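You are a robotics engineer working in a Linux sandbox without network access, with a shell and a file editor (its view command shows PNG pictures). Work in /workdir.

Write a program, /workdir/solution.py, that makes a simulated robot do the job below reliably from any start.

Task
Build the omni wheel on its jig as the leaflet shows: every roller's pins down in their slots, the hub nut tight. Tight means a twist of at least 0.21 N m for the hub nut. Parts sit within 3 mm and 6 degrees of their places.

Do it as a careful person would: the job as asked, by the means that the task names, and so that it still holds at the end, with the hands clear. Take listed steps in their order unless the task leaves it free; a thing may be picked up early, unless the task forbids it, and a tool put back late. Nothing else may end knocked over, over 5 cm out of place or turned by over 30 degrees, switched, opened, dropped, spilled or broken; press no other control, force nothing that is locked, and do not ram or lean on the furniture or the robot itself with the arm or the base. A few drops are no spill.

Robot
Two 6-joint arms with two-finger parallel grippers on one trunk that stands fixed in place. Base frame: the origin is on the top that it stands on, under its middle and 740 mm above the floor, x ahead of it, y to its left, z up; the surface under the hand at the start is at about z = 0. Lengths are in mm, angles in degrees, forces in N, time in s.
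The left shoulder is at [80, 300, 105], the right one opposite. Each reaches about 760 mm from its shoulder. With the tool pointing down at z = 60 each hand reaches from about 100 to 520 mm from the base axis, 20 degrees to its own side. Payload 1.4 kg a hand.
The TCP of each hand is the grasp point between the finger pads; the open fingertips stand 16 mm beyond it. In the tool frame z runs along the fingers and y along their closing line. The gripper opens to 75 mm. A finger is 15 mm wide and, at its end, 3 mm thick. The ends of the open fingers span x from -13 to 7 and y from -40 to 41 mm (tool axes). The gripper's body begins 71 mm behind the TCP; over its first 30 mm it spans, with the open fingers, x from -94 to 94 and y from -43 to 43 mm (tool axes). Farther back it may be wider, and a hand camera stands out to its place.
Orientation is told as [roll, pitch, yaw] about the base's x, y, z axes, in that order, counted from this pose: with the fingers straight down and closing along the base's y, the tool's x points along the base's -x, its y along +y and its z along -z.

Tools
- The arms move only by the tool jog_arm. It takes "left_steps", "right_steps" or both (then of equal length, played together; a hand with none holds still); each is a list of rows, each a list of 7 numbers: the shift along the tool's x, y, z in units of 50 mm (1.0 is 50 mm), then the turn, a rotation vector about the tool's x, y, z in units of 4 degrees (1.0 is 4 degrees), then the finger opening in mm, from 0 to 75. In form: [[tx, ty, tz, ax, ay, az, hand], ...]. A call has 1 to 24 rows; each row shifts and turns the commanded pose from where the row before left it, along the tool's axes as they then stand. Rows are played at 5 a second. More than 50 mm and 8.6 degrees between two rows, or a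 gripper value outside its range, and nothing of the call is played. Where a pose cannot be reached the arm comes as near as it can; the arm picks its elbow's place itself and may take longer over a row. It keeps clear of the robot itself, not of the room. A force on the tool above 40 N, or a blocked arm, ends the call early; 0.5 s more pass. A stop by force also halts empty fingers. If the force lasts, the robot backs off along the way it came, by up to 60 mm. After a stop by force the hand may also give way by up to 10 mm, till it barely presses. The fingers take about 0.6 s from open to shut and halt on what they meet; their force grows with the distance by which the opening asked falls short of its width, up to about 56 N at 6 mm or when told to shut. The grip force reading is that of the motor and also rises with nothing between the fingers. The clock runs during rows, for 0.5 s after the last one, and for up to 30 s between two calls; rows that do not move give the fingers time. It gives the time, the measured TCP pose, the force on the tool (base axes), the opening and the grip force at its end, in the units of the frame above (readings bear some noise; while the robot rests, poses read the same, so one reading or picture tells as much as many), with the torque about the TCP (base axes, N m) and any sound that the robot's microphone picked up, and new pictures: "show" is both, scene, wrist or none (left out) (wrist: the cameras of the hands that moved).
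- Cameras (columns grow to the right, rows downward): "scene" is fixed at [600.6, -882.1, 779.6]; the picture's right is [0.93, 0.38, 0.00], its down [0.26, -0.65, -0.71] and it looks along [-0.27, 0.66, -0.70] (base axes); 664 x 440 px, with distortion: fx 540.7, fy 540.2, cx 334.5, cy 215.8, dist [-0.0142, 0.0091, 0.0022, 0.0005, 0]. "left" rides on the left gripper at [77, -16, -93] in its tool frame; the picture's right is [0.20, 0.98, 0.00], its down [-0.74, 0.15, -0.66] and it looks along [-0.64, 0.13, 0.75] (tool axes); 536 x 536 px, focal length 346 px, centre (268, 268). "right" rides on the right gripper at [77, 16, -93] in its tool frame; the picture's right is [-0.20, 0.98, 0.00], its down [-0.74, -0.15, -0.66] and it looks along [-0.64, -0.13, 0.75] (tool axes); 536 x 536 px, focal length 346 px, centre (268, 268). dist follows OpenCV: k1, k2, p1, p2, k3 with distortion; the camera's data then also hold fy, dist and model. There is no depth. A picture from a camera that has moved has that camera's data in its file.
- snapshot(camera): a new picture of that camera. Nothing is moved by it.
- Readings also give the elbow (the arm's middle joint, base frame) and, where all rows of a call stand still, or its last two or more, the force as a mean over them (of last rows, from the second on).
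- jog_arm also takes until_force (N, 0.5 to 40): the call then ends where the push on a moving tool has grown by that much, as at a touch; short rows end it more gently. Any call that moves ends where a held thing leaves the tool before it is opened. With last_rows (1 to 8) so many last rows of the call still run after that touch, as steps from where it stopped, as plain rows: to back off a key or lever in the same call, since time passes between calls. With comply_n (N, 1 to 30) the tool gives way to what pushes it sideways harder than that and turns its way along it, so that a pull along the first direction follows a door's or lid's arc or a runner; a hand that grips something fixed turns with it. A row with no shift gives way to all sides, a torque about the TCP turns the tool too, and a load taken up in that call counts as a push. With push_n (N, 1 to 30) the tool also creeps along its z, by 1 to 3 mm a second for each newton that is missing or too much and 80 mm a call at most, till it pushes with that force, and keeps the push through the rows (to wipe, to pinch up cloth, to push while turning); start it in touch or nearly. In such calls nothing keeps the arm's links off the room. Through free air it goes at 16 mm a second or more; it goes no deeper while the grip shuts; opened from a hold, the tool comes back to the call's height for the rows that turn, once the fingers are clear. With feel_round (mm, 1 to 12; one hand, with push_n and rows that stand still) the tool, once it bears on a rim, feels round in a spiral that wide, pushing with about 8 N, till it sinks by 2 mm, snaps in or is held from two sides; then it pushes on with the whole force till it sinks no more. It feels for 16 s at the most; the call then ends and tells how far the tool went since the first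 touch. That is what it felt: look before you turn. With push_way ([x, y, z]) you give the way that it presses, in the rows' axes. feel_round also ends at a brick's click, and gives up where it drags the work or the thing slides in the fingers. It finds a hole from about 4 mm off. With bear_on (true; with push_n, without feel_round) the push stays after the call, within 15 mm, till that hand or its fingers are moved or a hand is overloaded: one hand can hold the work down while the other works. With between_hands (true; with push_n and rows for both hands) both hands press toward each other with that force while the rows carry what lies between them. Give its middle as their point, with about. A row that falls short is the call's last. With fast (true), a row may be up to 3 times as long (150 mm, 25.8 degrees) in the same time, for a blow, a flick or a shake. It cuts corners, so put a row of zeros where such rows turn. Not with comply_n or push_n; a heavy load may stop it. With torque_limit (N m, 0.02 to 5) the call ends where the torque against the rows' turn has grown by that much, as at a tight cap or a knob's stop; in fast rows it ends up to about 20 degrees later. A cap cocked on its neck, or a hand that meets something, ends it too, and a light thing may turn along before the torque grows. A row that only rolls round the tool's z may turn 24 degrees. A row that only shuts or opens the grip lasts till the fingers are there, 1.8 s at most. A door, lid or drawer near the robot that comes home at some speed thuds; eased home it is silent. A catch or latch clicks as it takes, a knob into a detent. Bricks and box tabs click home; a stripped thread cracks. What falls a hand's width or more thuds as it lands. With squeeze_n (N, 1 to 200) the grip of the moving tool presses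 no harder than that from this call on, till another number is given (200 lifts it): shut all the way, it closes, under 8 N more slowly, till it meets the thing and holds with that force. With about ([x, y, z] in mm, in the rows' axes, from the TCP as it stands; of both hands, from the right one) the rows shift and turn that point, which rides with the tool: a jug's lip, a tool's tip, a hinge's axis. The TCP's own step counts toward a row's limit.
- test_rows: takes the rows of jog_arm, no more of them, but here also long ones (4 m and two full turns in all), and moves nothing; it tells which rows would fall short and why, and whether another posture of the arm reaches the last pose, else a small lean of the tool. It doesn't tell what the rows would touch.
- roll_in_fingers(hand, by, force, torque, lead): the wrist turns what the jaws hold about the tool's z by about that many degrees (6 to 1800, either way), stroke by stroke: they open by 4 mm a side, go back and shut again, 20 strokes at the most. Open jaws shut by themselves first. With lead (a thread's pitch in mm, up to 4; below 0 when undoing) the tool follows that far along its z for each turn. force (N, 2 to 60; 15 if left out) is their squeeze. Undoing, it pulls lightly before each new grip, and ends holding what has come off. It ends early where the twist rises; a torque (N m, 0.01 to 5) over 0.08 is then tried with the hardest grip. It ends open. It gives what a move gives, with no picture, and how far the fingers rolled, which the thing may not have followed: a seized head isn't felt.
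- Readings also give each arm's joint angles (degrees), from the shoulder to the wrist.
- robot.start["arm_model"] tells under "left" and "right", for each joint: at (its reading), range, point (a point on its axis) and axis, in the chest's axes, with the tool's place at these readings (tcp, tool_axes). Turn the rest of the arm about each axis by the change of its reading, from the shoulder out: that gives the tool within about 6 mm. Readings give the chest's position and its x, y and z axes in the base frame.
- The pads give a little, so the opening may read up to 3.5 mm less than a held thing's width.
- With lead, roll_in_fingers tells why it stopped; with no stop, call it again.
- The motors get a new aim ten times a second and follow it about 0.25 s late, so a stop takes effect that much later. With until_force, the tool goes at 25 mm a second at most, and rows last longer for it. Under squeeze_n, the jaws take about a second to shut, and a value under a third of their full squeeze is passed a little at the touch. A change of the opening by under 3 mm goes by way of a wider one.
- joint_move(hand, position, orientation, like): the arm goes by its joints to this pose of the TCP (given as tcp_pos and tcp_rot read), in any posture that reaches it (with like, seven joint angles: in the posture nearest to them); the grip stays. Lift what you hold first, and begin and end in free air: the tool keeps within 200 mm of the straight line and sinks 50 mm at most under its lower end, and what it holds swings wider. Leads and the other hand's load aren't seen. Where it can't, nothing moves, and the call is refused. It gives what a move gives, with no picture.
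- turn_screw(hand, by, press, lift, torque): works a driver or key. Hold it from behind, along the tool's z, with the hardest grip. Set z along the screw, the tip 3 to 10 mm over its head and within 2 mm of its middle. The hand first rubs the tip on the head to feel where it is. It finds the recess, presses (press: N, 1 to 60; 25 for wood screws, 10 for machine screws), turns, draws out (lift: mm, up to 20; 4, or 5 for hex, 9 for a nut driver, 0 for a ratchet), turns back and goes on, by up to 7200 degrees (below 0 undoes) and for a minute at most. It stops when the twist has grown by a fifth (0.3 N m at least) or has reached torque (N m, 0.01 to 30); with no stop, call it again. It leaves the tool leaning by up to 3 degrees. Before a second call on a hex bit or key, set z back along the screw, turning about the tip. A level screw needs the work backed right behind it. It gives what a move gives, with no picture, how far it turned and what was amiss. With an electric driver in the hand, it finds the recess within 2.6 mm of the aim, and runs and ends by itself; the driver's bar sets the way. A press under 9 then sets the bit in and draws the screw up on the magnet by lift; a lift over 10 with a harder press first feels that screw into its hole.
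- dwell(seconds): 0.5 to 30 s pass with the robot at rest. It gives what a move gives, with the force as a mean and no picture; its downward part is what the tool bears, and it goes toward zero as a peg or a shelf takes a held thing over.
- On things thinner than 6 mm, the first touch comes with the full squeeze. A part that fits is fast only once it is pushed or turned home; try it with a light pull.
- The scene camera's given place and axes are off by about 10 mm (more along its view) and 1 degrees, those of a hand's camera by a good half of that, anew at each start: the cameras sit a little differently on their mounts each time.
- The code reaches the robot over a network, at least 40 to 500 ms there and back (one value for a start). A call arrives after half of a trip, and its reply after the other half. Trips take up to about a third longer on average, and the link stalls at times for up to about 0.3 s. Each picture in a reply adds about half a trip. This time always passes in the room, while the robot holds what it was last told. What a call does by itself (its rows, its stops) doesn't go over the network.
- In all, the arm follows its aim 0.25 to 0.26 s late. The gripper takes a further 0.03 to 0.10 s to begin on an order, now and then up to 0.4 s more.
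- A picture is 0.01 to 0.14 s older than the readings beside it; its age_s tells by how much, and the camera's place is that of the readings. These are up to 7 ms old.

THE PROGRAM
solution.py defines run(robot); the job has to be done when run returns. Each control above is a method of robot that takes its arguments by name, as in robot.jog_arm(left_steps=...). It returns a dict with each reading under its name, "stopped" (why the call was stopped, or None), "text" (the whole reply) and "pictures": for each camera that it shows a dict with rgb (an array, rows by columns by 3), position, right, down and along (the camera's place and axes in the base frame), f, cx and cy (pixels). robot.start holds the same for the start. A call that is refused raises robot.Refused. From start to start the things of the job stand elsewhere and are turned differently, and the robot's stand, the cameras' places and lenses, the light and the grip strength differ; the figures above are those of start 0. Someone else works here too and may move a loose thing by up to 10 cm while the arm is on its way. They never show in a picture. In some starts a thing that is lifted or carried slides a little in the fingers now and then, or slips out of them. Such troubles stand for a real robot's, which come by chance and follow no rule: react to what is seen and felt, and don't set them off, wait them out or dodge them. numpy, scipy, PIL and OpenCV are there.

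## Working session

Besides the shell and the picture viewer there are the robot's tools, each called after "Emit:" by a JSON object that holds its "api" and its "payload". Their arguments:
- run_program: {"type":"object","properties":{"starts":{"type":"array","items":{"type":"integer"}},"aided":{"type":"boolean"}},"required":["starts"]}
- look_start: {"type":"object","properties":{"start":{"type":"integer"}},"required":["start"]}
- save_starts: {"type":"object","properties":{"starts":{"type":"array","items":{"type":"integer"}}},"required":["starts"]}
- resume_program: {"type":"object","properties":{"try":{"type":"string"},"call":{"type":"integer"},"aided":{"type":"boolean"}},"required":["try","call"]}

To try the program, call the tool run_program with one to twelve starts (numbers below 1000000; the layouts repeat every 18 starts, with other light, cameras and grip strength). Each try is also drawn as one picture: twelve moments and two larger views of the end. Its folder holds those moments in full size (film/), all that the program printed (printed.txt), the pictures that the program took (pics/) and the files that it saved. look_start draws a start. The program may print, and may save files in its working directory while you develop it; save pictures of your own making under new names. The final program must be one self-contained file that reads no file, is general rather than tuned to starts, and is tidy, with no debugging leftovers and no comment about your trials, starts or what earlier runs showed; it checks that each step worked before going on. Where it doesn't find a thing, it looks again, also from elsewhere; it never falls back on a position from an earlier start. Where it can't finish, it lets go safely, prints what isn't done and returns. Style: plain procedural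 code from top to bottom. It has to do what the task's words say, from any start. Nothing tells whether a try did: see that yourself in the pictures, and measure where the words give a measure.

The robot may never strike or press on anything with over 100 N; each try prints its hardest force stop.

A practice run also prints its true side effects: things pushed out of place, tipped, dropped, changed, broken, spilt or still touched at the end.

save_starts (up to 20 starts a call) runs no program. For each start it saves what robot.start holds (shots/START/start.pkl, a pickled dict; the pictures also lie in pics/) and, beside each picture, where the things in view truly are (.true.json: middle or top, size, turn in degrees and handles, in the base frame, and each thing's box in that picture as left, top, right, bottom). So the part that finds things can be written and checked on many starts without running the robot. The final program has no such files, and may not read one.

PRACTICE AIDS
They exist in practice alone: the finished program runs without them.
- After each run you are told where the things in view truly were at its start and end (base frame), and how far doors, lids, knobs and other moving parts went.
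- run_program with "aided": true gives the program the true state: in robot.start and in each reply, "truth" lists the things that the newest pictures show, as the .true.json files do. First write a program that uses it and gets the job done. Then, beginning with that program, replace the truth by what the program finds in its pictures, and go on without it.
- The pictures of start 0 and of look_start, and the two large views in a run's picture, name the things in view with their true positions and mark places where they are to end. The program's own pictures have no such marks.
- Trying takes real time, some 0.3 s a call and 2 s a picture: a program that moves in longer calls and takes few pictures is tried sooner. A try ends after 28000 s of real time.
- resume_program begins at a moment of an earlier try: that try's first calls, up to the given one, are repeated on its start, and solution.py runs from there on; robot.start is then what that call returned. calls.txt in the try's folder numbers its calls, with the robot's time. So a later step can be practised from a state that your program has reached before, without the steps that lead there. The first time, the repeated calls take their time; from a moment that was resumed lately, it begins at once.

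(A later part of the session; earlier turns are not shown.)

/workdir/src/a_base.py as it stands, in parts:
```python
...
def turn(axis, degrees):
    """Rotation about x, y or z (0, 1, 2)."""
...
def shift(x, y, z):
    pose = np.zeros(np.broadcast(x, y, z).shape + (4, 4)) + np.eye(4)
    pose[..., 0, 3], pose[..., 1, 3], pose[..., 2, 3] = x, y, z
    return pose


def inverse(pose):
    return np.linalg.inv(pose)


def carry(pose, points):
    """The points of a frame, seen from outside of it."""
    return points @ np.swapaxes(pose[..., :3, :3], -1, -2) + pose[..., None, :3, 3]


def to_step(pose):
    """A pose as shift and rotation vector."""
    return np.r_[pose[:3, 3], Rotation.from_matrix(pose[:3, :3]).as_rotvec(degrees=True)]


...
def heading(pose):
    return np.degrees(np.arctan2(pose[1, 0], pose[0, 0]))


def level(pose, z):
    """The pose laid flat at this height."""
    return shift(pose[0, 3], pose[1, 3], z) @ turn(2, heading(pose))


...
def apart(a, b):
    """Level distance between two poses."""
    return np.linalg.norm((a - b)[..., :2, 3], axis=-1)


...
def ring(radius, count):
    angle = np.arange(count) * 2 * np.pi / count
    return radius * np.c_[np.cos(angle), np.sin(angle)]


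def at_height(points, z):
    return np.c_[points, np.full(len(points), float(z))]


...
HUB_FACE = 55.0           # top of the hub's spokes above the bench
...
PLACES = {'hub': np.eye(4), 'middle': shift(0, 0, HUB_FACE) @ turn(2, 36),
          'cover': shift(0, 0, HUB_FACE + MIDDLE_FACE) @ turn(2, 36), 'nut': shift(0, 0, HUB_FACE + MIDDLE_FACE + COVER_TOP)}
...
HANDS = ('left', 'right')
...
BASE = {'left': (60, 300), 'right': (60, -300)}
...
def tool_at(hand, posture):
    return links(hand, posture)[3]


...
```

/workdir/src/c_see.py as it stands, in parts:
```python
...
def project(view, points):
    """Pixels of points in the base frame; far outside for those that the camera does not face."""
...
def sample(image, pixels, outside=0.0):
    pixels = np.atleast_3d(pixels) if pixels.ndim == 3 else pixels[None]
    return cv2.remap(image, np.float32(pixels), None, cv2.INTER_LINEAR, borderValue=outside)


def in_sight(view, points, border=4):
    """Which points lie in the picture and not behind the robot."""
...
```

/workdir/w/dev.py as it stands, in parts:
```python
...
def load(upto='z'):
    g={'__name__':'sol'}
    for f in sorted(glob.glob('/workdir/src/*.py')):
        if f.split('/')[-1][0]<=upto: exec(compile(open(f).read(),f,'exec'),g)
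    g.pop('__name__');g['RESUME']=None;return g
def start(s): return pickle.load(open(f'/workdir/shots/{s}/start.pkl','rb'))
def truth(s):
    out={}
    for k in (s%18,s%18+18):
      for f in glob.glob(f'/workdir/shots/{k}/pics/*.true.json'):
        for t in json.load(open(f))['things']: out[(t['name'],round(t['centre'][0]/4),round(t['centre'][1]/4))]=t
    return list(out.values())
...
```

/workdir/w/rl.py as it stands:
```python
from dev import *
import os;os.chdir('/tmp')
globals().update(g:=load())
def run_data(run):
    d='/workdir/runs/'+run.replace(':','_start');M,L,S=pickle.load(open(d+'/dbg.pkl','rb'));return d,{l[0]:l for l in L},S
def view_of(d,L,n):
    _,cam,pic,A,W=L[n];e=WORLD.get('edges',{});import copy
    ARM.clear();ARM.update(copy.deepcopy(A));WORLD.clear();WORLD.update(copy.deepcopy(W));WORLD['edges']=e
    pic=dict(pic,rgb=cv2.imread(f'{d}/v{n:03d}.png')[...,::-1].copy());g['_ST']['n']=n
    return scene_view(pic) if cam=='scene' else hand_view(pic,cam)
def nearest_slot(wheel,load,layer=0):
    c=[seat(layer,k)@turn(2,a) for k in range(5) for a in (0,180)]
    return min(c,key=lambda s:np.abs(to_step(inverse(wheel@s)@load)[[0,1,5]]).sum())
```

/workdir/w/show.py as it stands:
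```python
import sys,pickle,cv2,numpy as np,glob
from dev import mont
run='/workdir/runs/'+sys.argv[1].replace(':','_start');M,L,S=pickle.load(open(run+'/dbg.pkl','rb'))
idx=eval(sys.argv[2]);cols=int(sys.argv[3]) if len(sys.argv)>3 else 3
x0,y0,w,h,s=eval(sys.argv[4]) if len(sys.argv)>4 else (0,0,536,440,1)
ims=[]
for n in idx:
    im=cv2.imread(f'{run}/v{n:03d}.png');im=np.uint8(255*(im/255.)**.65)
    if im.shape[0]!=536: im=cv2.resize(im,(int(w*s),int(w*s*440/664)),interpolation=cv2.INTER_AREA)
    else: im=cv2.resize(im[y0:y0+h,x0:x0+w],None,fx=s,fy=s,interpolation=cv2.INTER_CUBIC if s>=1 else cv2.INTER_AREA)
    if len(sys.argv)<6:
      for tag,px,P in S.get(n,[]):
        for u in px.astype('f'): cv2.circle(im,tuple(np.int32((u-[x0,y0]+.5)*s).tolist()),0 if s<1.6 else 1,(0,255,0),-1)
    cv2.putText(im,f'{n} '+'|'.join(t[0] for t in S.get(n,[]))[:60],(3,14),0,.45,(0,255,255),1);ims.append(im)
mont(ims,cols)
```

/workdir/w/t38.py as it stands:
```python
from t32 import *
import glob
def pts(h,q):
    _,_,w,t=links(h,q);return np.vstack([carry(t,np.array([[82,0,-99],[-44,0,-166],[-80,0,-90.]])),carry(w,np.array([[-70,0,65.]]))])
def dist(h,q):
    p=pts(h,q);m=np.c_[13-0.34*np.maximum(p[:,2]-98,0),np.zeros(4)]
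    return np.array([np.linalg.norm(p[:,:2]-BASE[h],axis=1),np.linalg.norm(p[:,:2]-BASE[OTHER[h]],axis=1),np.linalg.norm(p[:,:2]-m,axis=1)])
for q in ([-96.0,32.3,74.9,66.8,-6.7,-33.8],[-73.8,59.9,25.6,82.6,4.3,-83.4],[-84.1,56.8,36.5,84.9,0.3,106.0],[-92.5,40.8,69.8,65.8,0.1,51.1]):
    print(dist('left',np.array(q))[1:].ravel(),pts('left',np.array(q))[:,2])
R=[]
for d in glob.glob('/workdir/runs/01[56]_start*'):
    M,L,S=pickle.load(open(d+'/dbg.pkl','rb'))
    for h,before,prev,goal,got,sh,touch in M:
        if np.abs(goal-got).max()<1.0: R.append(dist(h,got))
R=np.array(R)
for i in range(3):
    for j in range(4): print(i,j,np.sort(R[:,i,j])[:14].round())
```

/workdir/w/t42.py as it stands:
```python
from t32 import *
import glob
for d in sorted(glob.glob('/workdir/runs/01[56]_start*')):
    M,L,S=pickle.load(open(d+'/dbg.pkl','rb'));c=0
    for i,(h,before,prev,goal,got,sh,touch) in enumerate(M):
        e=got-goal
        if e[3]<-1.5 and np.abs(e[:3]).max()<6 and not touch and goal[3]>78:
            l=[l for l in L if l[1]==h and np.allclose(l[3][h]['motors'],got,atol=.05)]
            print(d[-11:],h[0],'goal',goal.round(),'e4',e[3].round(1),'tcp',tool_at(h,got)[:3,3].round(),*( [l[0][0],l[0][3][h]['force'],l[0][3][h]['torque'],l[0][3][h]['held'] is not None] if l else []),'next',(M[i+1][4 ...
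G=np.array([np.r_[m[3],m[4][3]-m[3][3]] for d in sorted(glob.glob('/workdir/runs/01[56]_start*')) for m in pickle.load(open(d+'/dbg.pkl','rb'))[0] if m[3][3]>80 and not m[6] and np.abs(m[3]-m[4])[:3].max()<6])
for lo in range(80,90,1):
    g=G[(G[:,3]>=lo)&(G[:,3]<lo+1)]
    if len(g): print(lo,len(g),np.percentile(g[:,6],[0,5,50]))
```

```bash
cd /workdir/w; python3 t42.py | cut -c1-220 | tail -50; cat t32.py dev.py
```

```text
015_start11 r goal [ 61.0  52.0  37.0  86.0  -1.0 -66.0] e4 -1.6 tcp [323.0 105.0  87.0] 71 [-1.1 -1.7 -1.3] [0.1 0.0 0.0] False next [-0.1 -0.5  1.0 -0.4  0.0 -0.2]
015_start11 r goal [30.0 40.0 53.0 85.0 -1.0 54.0] e4 -2.1 tcp [414.0 -53.0 116.0] 104 [-1.5 -1.3 -0.5] [ 0.0 -0.1 -0.0] False next [ 0.1 -0.1  0.3  0.2  0.2  0.2]
015_start11 r goal [ 31.0  39.0  53.0  85.0  -1.0 -52.0] e4 -2.3 tcp [ 443.0 -105.0  119.0] 119 [-2.7 -1.5 -0.8] [ 0.0 -0.1 -0.0] False next [-0.1 -0.1  0.5  0.1  0.2 -0.2]
/015_start2 l goal [ 24.0  55.0  35.0  81.0   0.0 -90.0] e4 -5.8 tcp [576.0 481.0  90.0] 121 [-1.8 -0.7 -1.0] [ 0.1 -0.2 -0.0] False next [-0.0  0.8  0.3  0.3  0.0 -0.2]
/015_start3 l goal [-38.0  39.0  55.0  85.0  -3.0 -29.0] e4 -3.2 tcp [381.0  39.0 113.0] 109 [-1.3  0.7 -0.7] [-0.1 -0.1  0.0] False next [-0.1  0.5 -0.2 -0.1 -0.0 -0.4]
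/015_start3 l goal [-25.0  38.0  56.0  87.0  -0.0 -87.0] e4 -5.6 tcp [449.0  69.0 117.0] 119 [-0.3  0.8 -0.9] [-0.0 -0.2  0.0] False next [-0.1 -0.3  0.4  0.1 -0.2 -0.3]
016_start21 l goal [-32.0  53.0  25.0  81.0  -2.0 104.0] e4 -8.4 tcp [582.0  36.0 185.0] 65 [-2.0  1.7 -1.8] [-0.2 -0.2  0.0] False next [ 0.5  0.4  0.1 -0.1  0.5  0.5]
016_start21 l goal [-78.0  56.0  33.0  86.0  -1.0 112.0] e4 -2.1 tcp [ 217.0 -208.0   80.0] 77 [ 0.0 -1.5 -0.2] [-0.0  0.0 -0.0] False next [ 0.3 -0.3  0.2 -0.9 -0.0  0.0]
016_start21 l goal [-42.0  41.0  56.0  85.0 -11.0  72.0] e4 -3.3 tcp [434.0  63.0 111.0] 162 [-1.2  2.1 -0.8] [-0.1 -0.1 -0.0] False next [-0.1  0.4 -0.1 -0.1 -0.2 -0.2]
016_start26 r goal [ 14.0  15.0  78.0  87.0   0.0 105.0] e4 -2.4 tcp [ 396.0 -172.0  169.0] next [-0.2 -0.4 -0.0  0.3 -0.1  0.3]
016_start26 r goal [-17.0  61.0  25.0  86.0   1.0 109.0] e4 -16.1 tcp [ 634.0 -434.0   56.0] 163 [-9.3  2.7 -4.4] [-0.1 -0.4  0.0] False next [ 0.1  2.7 -1.9  2.4  0.1  0.1]
016_start29 r goal [30.0 39.0 53.0 85.0 -3.0 52.0] e4 -2.3 tcp [410.0 -50.0 120.0] 118 [-0.8  0.2 -0.5] [ 0.0 -0.1  0.0] False next [-0.2 -0.2 -0.0  0.6 -0.2 -0.1]
016_start29 r goal [ 11.0  55.0  35.0  85.0  -1.0 -82.0] e4 -7.2 tcp [ 582.0 -237.0   73.0] 168 [ 1.7  0.0 -0.6] [ 0.1 -0.2  0.0] False next [-0.0 -0.3  0.6 -0.1 -0.1  0.0]
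80 177 [-0.8 -0.6 -0.0]
81 145 [-8.4 -0.6 -0.0]
82 97 [-1.4 -0.7 -0.0]
83 88 [-1.5 -0.6 -0.1]
84 38 [-2.3 -0.9 -0.1]
85 39 [-16.1  -3.7  -0.2]
86 22 [-5.6 -1.1 -0.2]
87 7 [-2.4 -1.8 -0.3]
from rl import *
import sys
def cp(run,c):
    a,w,s=pickle.load(open(f"/workdir/runs/{run.replace(':','_start')}/cp{c}.pkl",'rb'));ARM.clear();ARM.update(a);WORLD.update(w);WORLD['edges']={}
def why(h,kind,place,but=None,op=28,rise=22):
    held=holds(kind)[0];turns,tc=spins(kind);tools=place@turns[None]@inverse(held)[:,None]
    st=posture_for(h,np.array([tools,shift(0,0,rise)@tools,tools@shift(0,0,-28)]));room=slack(h,st).min(0);ok=room>0
    if not ok.any(): print(h,'unreachable',room.max());return
    b,f=gaps(h,st[0][ok],op,standing_solids(but));sc=np.minimum(b.min(1)-3,f.min(1)-.3)
    for k in np.argsort(-sc)[:3]: print(h,ok.sum(),'room',room[ok][k].round(1),'body',b[k].min().round(1),b[k].argmin(),'fing',f[k].min().round(1),f[k].argmin(),st[0][ok][k].round())
if __name__=='__main__':
    cp('015:15',148);print(WORLD['seated'],WORLD['wheel'][:3,3],heading(WORLD['wheel']),[ARM[h]['offset'] for h in HANDS],len(room_solids()),len(wheel_solids()))
    for k in range(5):
        if (0,k) not in WORLD['seated']:
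            print((WORLD['wheel']@seat(0,k))[:3,3])
            for h in HANDS: why(h,'roller',WORLD['wheel']@seat(0,k))
    cp('015:11',311);th=[t for t in WORLD['loose'] if t['kind']=='roller'];print(len(th));th=th[0];print(to_step(th['pose']),[c[:2,3] for c in WORLD['cradles']])
    for h in HANDS: why(h,'roller',resting(th),th,30)
import glob,pickle,json,numpy as np,cv2,sys,time
np.set_printoptions(suppress=True,linewidth=170,precision=2)
def load(upto='z'):
    g={'__name__':'sol'}
    for f in sorted(glob.glob('/workdir/src/*.py')):
        if f.split('/')[-1][0]<=upto: exec(compile(open(f).read(),f,'exec'),g)
    g.pop('__name__');g['RESUME']=None;return g
def start(s): return pickle.load(open(f'/workdir/shots/{s}/start.pkl','rb'))
def truth(s):
    out={}
    for k in (s%18,s%18+18):
      for f in glob.glob(f'/workdir/shots/{k}/pics/*.true.json'):
        for t in json.load(open(f))['things']: out[(t['name'],round(t['centre'][0]/4),round(t['centre'][1]/4))]=t
    return list(out.values())
def mont(ims,cols,path='/workdir/w/a.png'):
    h=max(i.shape[0] for i in ims);w=max(i.shape[1] for i in ims);M=np.zeros(((len(ims)+cols-1)//cols*h,cols*w,3),np.uint8)
    for k,i in enumerate(ims): M[k//cols*h:k//cols*h+i.shape[0],k%cols*w:k%cols*w+i.shape[1]]=i
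    cv2.imwrite(path,M)
```

```bash
cd /workdir/w; python3 t38.py; grep -h "reach" ../runs/01[56]_start*/log.txt | cut -c1-260 | awk '!s[substr($0,20,120)]++' | head -20
```

```text
[299.5 186.9 142.8 124.4  33.4 128.9 166.9 193.0] [153.9 239.1 169.5 255.7]
[ 84.1 182.6 204.2 167.5 235.7 299.5 313.1 361.3] [184.6 243.7 167.8 267.3]
[194.9 122.2 116.2  71.3 321.3 234.6 200.5 298.6] [154.6 221.1 145.0 232.6]
[237.7 154.1 135.8  86.6 158.8 159.9 173.4 225.7] [128.6 200.7 126.3 214.3]
0 0 [61.0 62.0 62.0 66.0 67.0 67.0 70.0 71.0 73.0 73.0 74.0 75.0 76.0 77.0]
0 1 [132.0 134.0 136.0 136.0 136.0 136.0 136.0 136.0 137.0 137.0 137.0 138.0 138.0 138.0]
0 2 [145.0 153.0 156.0 157.0 158.0 167.0 168.0 172.0 176.0 183.0 187.0 195.0 195.0 198.0]
0 3 [170.0 172.0 174.0 175.0 175.0 175.0 175.0 176.0 176.0 176.0 177.0 177.0 177.0 177.0]
1 0 [ 75.0  76.0  77.0  87.0  99.0 100.0 101.0 110.0 126.0 180.0 193.0 194.0 196.0 196.0]
1 1 [120.0 122.0 128.0 143.0 144.0 144.0 144.0 149.0 151.0 151.0 152.0 152.0 152.0 152.0]
1 2 [114.0 115.0 120.0 131.0 131.0 132.0 132.0 132.0 135.0 136.0 136.0 136.0 136.0 136.0]
1 3 [ 70.0  71.0  79.0  85.0  87.0  99.0 107.0 108.0 109.0 109.0 113.0 113.0 114.0 114.0]
2 0 [58.0 58.0 60.0 61.0 70.0 70.0 70.0 71.0 76.0 77.0 77.0 77.0 78.0 79.0]
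2 1 [107.0 118.0 118.0 123.0 124.0 125.0 126.0 128.0 128.0 129.0 129.0 130.0 131.0 131.0]
2 2 [63.0 64.0 64.0 64.0 65.0 65.0 71.0 71.0 71.0 72.0 76.0 80.0 82.0 86.0]
2 3 [ 87.0 104.0 105.0 109.0 112.0 115.0 116.0 121.0 122.0 124.0 124.0 124.0 134.0 137.0]
 192.1 c116 p50 STOP None ['right hand out of reach, approached as far as the arm can'] 29.90 [-0.3  0.3  0.2]
 193.4 c118 p51 STOP None ['right hand out of reach, approached as far as the arm can'] 29.90 [0.5 0.6 0.3]
 333.3 c202 p86 STOP None ['right hand out of reach, approached as far as the arm can'] 30.00 [ 0.7  0.1 -0.2]
  33.8 c11 p1 STOP None ['right hand out of reach, approached as far as the arm can'] 75.20 [-0.3 -0.7  0.9]
  36.8 c12 p1 STOP None ['right hand out of reach, approached as far as the arm can'] 75.20 [-0.3  1.1  0.3]
    raise RuntimeError(f"the {NAMES[thing['kind']]} is out of reach")
RuntimeError: the middle plate is out of reach
 130.0 c69 p29 STOP None ['right hand out of reach, approached as far as the arm can'] 29.60 [-0.3  0.1  0.5]
 131.7 c71 p30 STOP None ['right hand out of reach, approached as far as the arm can'] 29.60 [ 0.0 -0.6 -0.4]
 132.9 c72 p30 STOP None ['right hand out of reach, approached as far as the arm can'] 29.60 [ 0.1  0.2 -0.6]
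 182.5 c101 p42 STOP None ['right hand out of reach, approached as far as the arm can'] 30.00 [0.9 0.2 1.7]
 184.3 c103 p43 STOP None ['right hand out of reach, approached as far as the arm can'] 30.00 [1.8 1.4 3.0]
 720.4 c379 p155 STOP None ['left hand out of reach, approached as far as the arm can'] 45.70 [ 0.0 -1.6  0.1]
 721.4 c380 p155 STOP None ['left hand out of reach, approached as far as the arm can'] 45.70 [0.8 0.1 0.0]
 722.4 c381 p155 STOP None ['left hand out of reach, approached as far as the arm can'] 45.70 [0.7 0.7 0.0]
 723.3 c382 p155 STOP None ['left hand out of reach, approached as far as the arm can'] 45.70 [-0.1  0.7  0.0]
 844.7 c468 p196 STOP None ['left hand out of reach, approached as far as the arm can'] 45.80 [-0.2  0.5  0.4]
 846.1 c469 p196 STOP None ['left hand out of reach, approached as far as the arm can'] 45.80 [-1.7  1.3  0.0]
 847.4 c470 p196 STOP None ['left hand out of reach, approached as far as the arm can'] 45.80 [-0.1  1.4  0.1]
 848.6 c471 p196 STOP None ['left hand out of reach, approached as far as the arm can'] 45.80 [ 0.2  1.3 -2.2]
```

```bash
cd /workdir/w; cat > t43.py <<'EOF'
# two-arm alignment on logged data
from t32 import *
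import glob,re
for d in sorted(glob.glob('/workdir/runs/01[56]_start*')):
    M,L,S=pickle.load(open(d+'/dbg.pkl','rb'));s=int(re.findall(r'start(\d+)',d)[0]);W={}
    for a,b in zip(L,L[1:]):
        for h in HANDS:
            if not a[3][h]['calibrated'] and b[3][h]['calibrated'] and np.abs(b[3][h]['offset']).max()>0: W[h]=b[4]['wheel']
    t=[t for t in truth(s) if t['name']=='wheel hub'][0]
    if len(W)<2: print(s,list(W),[(W[h][:2,3]-t['centre'][:2]) for h in W]);continue
    def turned(x): return [shift(*BASE[h],0)@turn(2,a)@inverse(shift(*BASE[h],0))@W[h] for h,a in zip(HANDS,x)]
    def misses(x):
        l,r=turned(x);return np.r_[to_step(inverse(l)@r)[[0,1,5]]/[3,3,1.5],x/2.5]
    x=least_squares(misses,np.zeros(2),bounds=(-6,6)).x
    print(s,'before',*[W[h][:2,3]-t['centre'][:2] for h in HANDS],'x',x,'after',*[w[:2,3]-t['centre'][:2] for w in turned(x)],'yaw',[round((heading(w)-t['yaw']+18)%36-18,1) for w in turned(x)])
EOF
python3 t43.py
```

```text
1 ['right'] [array([17.4,  0.9])]
11 before [9.5 6.2] [-15.0   2.4] x [-2.4 -2.1] after [-7.6 -7.2] [-8.2 -9.0] yaw [np.float64(-4.0), np.float64(-1.2)]
12 ['right'] [array([22.6, -3.3])]
14 ['right'] [array([-3.7, -0.1])]
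15 before [7.0 1.0] [-1.5  0.6] x [-0.8 -0.8] after [ 3.4 -3.7] [ 3.2 -4.1] yaw [np.float64(-0.9), np.float64(-0.3)]
16 ['right'] [array([-0.1,  0.3])]
2 before [-18.2  -3.1] [8.6 1.3] x [2.8 2.4] after [-12.8  11.9] [-12.1  14.7] yaw [np.float64(2.9), np.float64(-0.3)]
3 ['left'] [array([-21.3,  -6.4])]
5 before [11.3 -0.1] [-2.8  5.0] x [-0.9 -1.9] after [ 6.1 -5.3] [ 5.8 -6.3] yaw [np.float64(-3.1), np.float64(-1.4)]
6 ['right'] [array([18.0,  1.5])]
7 ['left'] [array([10.1, -9.9])]
9 ['right'] [array([16.3,  2.2])]
21 ['left'] [array([-20.3,  -6.7])]
22 ['left'] [array([-8.4, -1.3])]
23 before [11.4 -0.6] [-2.2  5.5] x [-0.8 -1.8] after [ 6.4 -5.6] [ 6.1 -5.5] yaw [np.float64(-1.5), np.float64(-1.5)]
25 ['left'] [array([ 7.8, -8.2])]
26 ['right'] [array([-15.5,   1.8])]
28 ['left'] [array([-10.9,  -3.1])]
29 ['right'] [array([-14.4,   2.2])]
30 ['right'] [array([20.6, -4.6])]
31 ['right'] [array([-2.8, -5.9])]
33 before [ 8.9 -1.1] [-1.1 -0.3] x [-0.8 -1.0] after [ 5.1 -6.0] [ 4.9 -6.4] yaw [np.float64(-0.8), np.float64(-0.2)]
35 ['left'] [array([5.9, 1.2])]
36 ['right'] [array([7.7, 4.3])]
```

```bash
cd /workdir/w; cat > t44.py <<'EOF'
# brass share of nut fits
from t32 import *
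import glob,re
for dd in sorted(glob.glob('/workdir/runs/016_start*'))+sorted(glob.glob('/workdir/runs/015_start*'))[:6]:
    d,L,S=run_data(dd.split('/')[-1].replace('_start',':'));o=[]
    for n,sk in S.items():
        for tag,px,pose in sk:
            if tag.startswith('nut') and 'NONE' not in tag and n in L and (len(o)<14 or n%6==0):
                v=view_of(d,L,n);p=carry(pose,np.vstack([at_height(ring(12,12),15),at_height(ring(8,8),15)]));ok=in_sight(v,p)
                o.append(f"{n}:{sample(v['brass'],project(v,p[ok])).mean() if ok.any() else -1:.2f}")
    print(dd[-11:],*o)
EOF
python3 t44.py
```

```text
016_start21 177:1.00 178:1.00 179:1.00 180:1.00 181:1.00 182:1.00 183:1.00 184:1.00 185:1.00 186:1.00 187:1.00 188:1.00 189:1.00 190:1.00 192:1.00 198:1.00 204:1.00
016_start22 153:1.00 154:1.00 155:1.00 156:0.89 157:1.00 158:1.00 159:1.00 160:1.00 161:0.97 162:0.97 163:1.00 164:1.00 165:1.00 166:1.00 168:1.00 174:1.00
016_start23 186:1.00 187:1.00 188:1.00 189:1.00 190:1.00 191:1.00 192:1.00 193:1.00 194:1.00 195:1.00 196:1.00 197:1.00 198:1.00 199:1.00 204:1.00 210:1.00 216:1.00 222:0.95
016_start25 195:1.00 196:1.00
016_start26
016_start28 159:1.00 161:1.00 162:1.00 163:1.00 164:1.00 165:1.00 168:0.00 170:0.00 171:0.00 174:1.00 175:1.00 176:1.00 177:1.00 178:0.90 180:0.97 186:0.94 192:0.91 198:0.94 204:0.95 210:0.95 216:0.92
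016_start29 179:1.00 180:1.00 181:1.00 182:0.99 183:1.00 184:1.00 185:1.00 186:1.00 187:1.00 188:1.00 189:1.00 190:1.00 191:1.00 192:1.00 198:1.00 204:1.00
016_start30 199:1.00 200:1.00 201:1.00 202:0.99 203:0.99 204:0.99 205:0.99 206:1.00 207:1.00 208:1.00 209:1.00 210:1.00 211:1.00 212:1.00 216:1.00 222:1.00 228:1.00
016_start31 167:1.00 168:1.00 169:1.00 170:1.00 171:0.94 172:0.94 173:0.86 174:0.72 175:0.82 176:0.79 177:0.83 178:1.00 179:1.00 180:1.00 186:1.00 192:1.00 198:1.00
016_start33 186:0.88 187:1.00 188:1.00 191:1.00 192:0.93 193:0.36 194:0.05 195:0.07 196:0.06 197:0.06 198:0.07 199:0.08 200:0.07 201:0.08 204:0.09 210:0.29 216:0.95 222:0.96 228:0.96 234:0.91
016_start35 149:1.00 150:1.00 151:1.00 152:1.00 153:1.00 154:1.00 155:1.00 156:1.00 157:1.00 158:1.00 159:1.00 160:1.00 161:1.00 162:1.00 168:1.00 174:1.00
016_start36
/015_start1 157:1.00 158:1.00 159:1.00 160:1.00 161:1.00 162:1.00 163:1.00 164:1.00 165:1.00 166:1.00 167:1.00 168:1.00 169:1.00 170:1.00 174:1.00
015_start11
015_start12 161:1.00 162:1.00 163:1.00 164:1.00 165:1.00 166:1.00 167:1.00 168:1.00 169:1.00 170:1.00 171:1.00 172:1.00 173:1.00 174:1.00 180:1.00 186:0.99
015_start14 136:0.98 137:1.00 138:1.00 139:1.00 140:1.00 141:1.00 142:1.00 143:1.00 144:1.00 145:1.00 146:1.00 147:1.00 148:1.00 149:1.00 150:1.00 156:1.00
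015_start15
015_start16 160:1.00 161:0.94 162:0.94 165:1.00 166:0.85 167:0.90 168:0.64 169:0.71 170:0.72 171:0.74 172:0.68 173:0.71 174:0.70 175:0.70 180:1.00 186:1.00 192:1.00
```

```bash
cd /workdir/w; cat > t45.py <<'EOF'
# joint calibration on logged data
from t32 import *
import glob,re
for dd in sorted(glob.glob('/workdir/runs/01[56]_start*')):
    d,L,S=run_data(dd.split('/')[-1].replace('_start',':'));s=int(re.findall(r'start(\d+)',d)[0]);sights={h:[] for h in HANDS}
    for n,(_,cam,pic,A,W) in L.items():
        if cam in HANDS and not A[cam]['calibrated'] and W['wheel'] is not None:
            for tag,px,pose in S.get(n,[]):
                if tag.split()[0]==W['stage'] and 'NONE' not in tag and apart(pose,W['wheel'])<60:
                    sights[cam].append((A[cam]['motors'],inverse(tool_at(cam,A[cam]['motors']))@pose@inverse(PLACES[W['stage']])@shift(0,0,HUB_FACE)))
    t=[t for t in truth(s) if t['name']=='wheel hub'][0]
    h0=[h for h in HANDS if sights[h]][0];W0=level(tool_at(h0,sights[h0][0][0])@sights[h0][0][1],0)
    def misses(x,fix=None):
        face=W0@shift(x[12],x[13],HUB_FACE)@turn(2,x[14])
        e=[to_step(inverse(face)@tool_at(h,m+o)@seen)/[1,1,1,.4,.4,.4] for h,o in zip(HANDS,(x[:6],x[6:12])) for m,seen in sights[h]]
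        return np.concatenate(e+[x[:12]/np.tile([1.5,1.5,1.5,2,2,2],2),x[12:]/300]+([] if fix is None else [(face[:2,3]-fix)*3]))
    r=least_squares(misses,np.zeros(15));x=r.x;r2=least_squares(lambda x:misses(x,t['centre'][:2]),np.zeros(15))
    print(s,[len(sights[h]) for h in HANDS],(W0@shift(x[12],x[13],0))[:2,3]-t['centre'][:2],f'{r.cost:.1f}',x[:12],'| true',f'{r2.cost:.1f}',r2.x[:12])
EOF
python3 t45.py
```

```text
1 [0, 4] [17.5  0.9] 4.1 [ 0.0  0.0  0.0  0.0  0.0  0.0  0.0  0.6 -1.2 -3.1  0.2  0.7] | true 38.7 [ 0.0  0.0  0.0  0.0  0.0  0.0  0.7 -2.6  2.2 -3.1  0.1  1.2]
11 [2, 3] [-6.5 -7.2] 14.3 [-2.5  0.2  0.3 -0.9 -2.7  0.2 -2.1  0.9 -0.2  4.2  0.8  5.2] | true 21.5 [-1.4 -0.0  0.7 -0.9 -2.5  0.9 -1.8  2.8 -2.9  4.8  0.7  5.3]
12 [0, 4] [22.8 -3.2] 8.1 [ 0.0  0.0  0.0  0.0  0.0  0.0  0.0  1.0 -1.9 -3.5  0.7 -1.6] | true 42.5 [ 0.0  0.0  0.0  0.0  0.0  0.0  1.8 -3.0  3.3 -4.3  0.8 -1.2]
14 [0, 4] [-3.7 -0.1] 3.5 [ 0.0  0.0  0.0  0.0  0.0  0.0  0.0  0.4 -0.1  1.4 -0.1  0.3] | true 5.2 [ 0.0  0.0  0.0  0.0  0.0  0.0 -0.2  1.1 -0.9  1.4 -0.1  0.4]
15 [4, 4] [ 3.6 -3.5] 13.6 [-0.7  0.5 -0.7 -0.2 -1.8 -2.0 -0.7  0.8 -0.3  1.2  1.4  1.5] | true 16.7 [-0.7 -0.5  0.7 -0.5 -1.8 -2.4 -0.2  0.8 -0.3  1.2  1.4  1.6]
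16 [0, 4] [-0.1  0.3] 5.3 [ 0.0  0.0  0.0  0.0  0.0  0.0 -0.0  0.3 -0.3  0.3 -1.0 -3.0] | true 5.3 [ 0.0  0.0  0.0  0.0  0.0  0.0 -0.1  0.3 -0.3  0.3 -1.0 -3.0]
2 [3, 4] [-15.0  11.8] 15.4 [ 2.4 -0.1  1.5  3.7 -0.1  1.8  2.3 -0.2  0.7 -2.4 -0.9 -1.6] | true 37.2 [ 1.4  3.6 -3.8  4.9 -0.1  2.0  0.3 -0.7  1.4 -2.6 -1.2 -2.1]
3 [4, 0] [-21.4  -6.3] 11.2 [ 0.0  0.4  0.8  4.3  1.0 -1.1  0.0  0.0  0.0  0.0 -0.0 -0.0] | true 38.4 [ 2.4  3.4 -3.4  5.1  0.9 -0.8 -0.0  0.0 -0.0 -0.0  0.0  0.0]
5 [4, 4] [ 7.1 -5.8] 14.1 [-0.9  0.3 -0.2 -2.8  0.2 -0.2 -1.9  1.0 -1.3  1.2 -0.6  1.3] | true 27.8 [-1.1 -1.4  2.5 -3.3 -0.0 -0.7 -0.8  0.5 -0.5  1.0 -0.5  1.9]
6 [0, 4] [18.1  1.5] 3.3 [ 0.0  0.0  0.0  0.0  0.0  0.0  0.0  0.5 -1.1 -3.0 -0.2  1.5] | true 44.1 [ 0.0  0.0  0.0  0.0  0.0  0.0  0.5 -2.9  3.2 -3.6 -0.4  2.4]
7 [4, 0] [10.1 -9.9] 7.5 [-0.0  1.2 -1.5 -1.1  0.8 -5.6 -0.0  0.0 -0.0 -0.0  0.0  0.0] | true 22.3 [ 0.6 -1.7  2.6 -2.1  0.8 -6.1 -0.0  0.0 -0.0  0.0  0.0  0.0]
9 [0, 4] [16.4  2.2] 3.8 [ 0.0  0.0  0.0  0.0  0.0  0.0  0.0  0.7 -1.2 -2.5 -0.3  0.1] | true 35.4 [ 0.0  0.0  0.0  0.0  0.0  0.0  0.8 -2.2  2.4 -2.9 -0.5  0.5]
21 [4, 0] [-20.4  -6.6] 8.8 [ 0.0  0.7  0.4  4.4  0.9 -0.9 -0.0 -0.0  0.0  0.0  0.0 -0.0] | true 30.6 [ 2.4  3.6 -3.5  5.2  0.8 -0.7  0.0  0.0 -0.0 -0.0  0.0 -0.0]
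22 [4, 0] [-8.5 -1.3] 3.4 [ 0.0  0.3  0.1  2.1 -0.1  1.8 -0.0  0.0  0.0  0.0  0.0  0.0] | true 8.6 [ 0.8  1.6 -1.7  2.5 -0.1  1.8  0.0  0.0  0.0  0.0  0.0 -0.0]
23 [4, 4] [ 6.4 -5.3] 12.1 [-0.8  0.0  0.1 -2.9  0.4  0.3 -1.8  1.0 -1.4  1.5 -0.7  0.6] | true 25.3 [-1.0 -1.2  1.8 -2.8  0.1 -0.3 -0.8  0.6 -0.8  1.3 -0.7  1.1]
25 [4, 0] [ 7.8 -8.3] 8.8 [-0.0  0.4 -0.6 -1.3  0.8 -5.9 -0.0 -0.0 -0.0 -0.0  0.0 -0.0] | true 19.9 [ 0.5 -1.8  2.5 -1.9  0.7 -6.1  0.0 -0.0  0.0 -0.0  0.0  0.0]
26 [3, 3] [-9.3 -6.3] 14.4 [-0.5  0.5  0.1  2.1 -0.7 -3.1 -1.9  1.3 -0.7  4.2  0.6  3.5] | true 22.9 [ 0.7  0.5  0.1  2.1 -0.4 -2.6 -1.6  3.4 -3.4  4.5  0.5  3.4]
28 [4, 0] [-11.0  -3.0] 6.1 [ 0.0  0.8 -0.2  2.8 -0.0  0.5  0.0  0.0  0.0 -0.0 -0.0  0.0] | true 12.6 [ 1.3  2.4 -2.4  3.2 -0.0  0.5  0.0  0.0  0.0 -0.0  0.0  0.0]
29 [0, 3] [-14.6   2.0] 8.0 [ 0.0  0.0  0.0  0.0  0.0  0.0 -0.0  0.3  0.7  3.9  0.9  4.7] | true 19.3 [ 0.0  0.0  0.0  0.0  0.0  0.0 -1.7  2.7 -2.9  4.7  0.8  5.3]
30 [0, 4] [20.7 -4.5] 6.5 [ 0.0  0.0  0.0  0.0  0.0  0.0  0.0  0.4 -0.9 -3.8  0.9 -1.2] | true 36.4 [ 0.0  0.0  0.0  0.0  0.0  0.0  1.8 -3.1  3.9 -4.7  1.0 -0.9]
31 [0, 4] [-2.8 -5.9] 2.7 [ 0.0  0.0  0.0  0.0  0.0  0.0  0.0 -0.1  0.5  0.8  1.4 -2.1] | true 5.9 [ 0.0  0.0  0.0  0.0  0.0  0.0  0.6  0.8 -0.9  1.1  1.3 -2.0]
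33 [4, 4] [ 5.1 -6.2] 13.9 [-0.8  1.3 -1.7  0.0 -1.8 -1.9 -1.0  0.7 -0.1  1.2  1.5  1.6] | true 19.7 [-0.6 -0.4  0.8 -0.6 -1.8 -2.4 -0.1  0.8 -0.3  1.2  1.5  1.7]
35 [4, 0] [6.0 1.2] 5.4 [-0.0  0.6 -1.1 -0.4 -1.7 -0.2  0.0  0.0 -0.0  0.0  0.0  0.0] | true 8.3 [-0.5 -0.5  0.3 -0.7 -1.6 -0.4  0.0  0.0  0.0 -0.0 -0.0  0.0]
36 [0, 4] [7.8 4.3] 3.6 [ 0.0  0.0  0.0  0.0  0.0  0.0 -0.0  0.4 -0.9 -0.9 -1.8 -0.5] | true 10.1 [ 0.0  0.0  0.0  0.0  0.0  0.0 -0.1 -1.4  1.7 -1.5 -1.7 -0.6]
```

```bash
cd /workdir/w; python3 show.py 016:33 "[192,193,196,210]" 2
```

```text
(no output)
```

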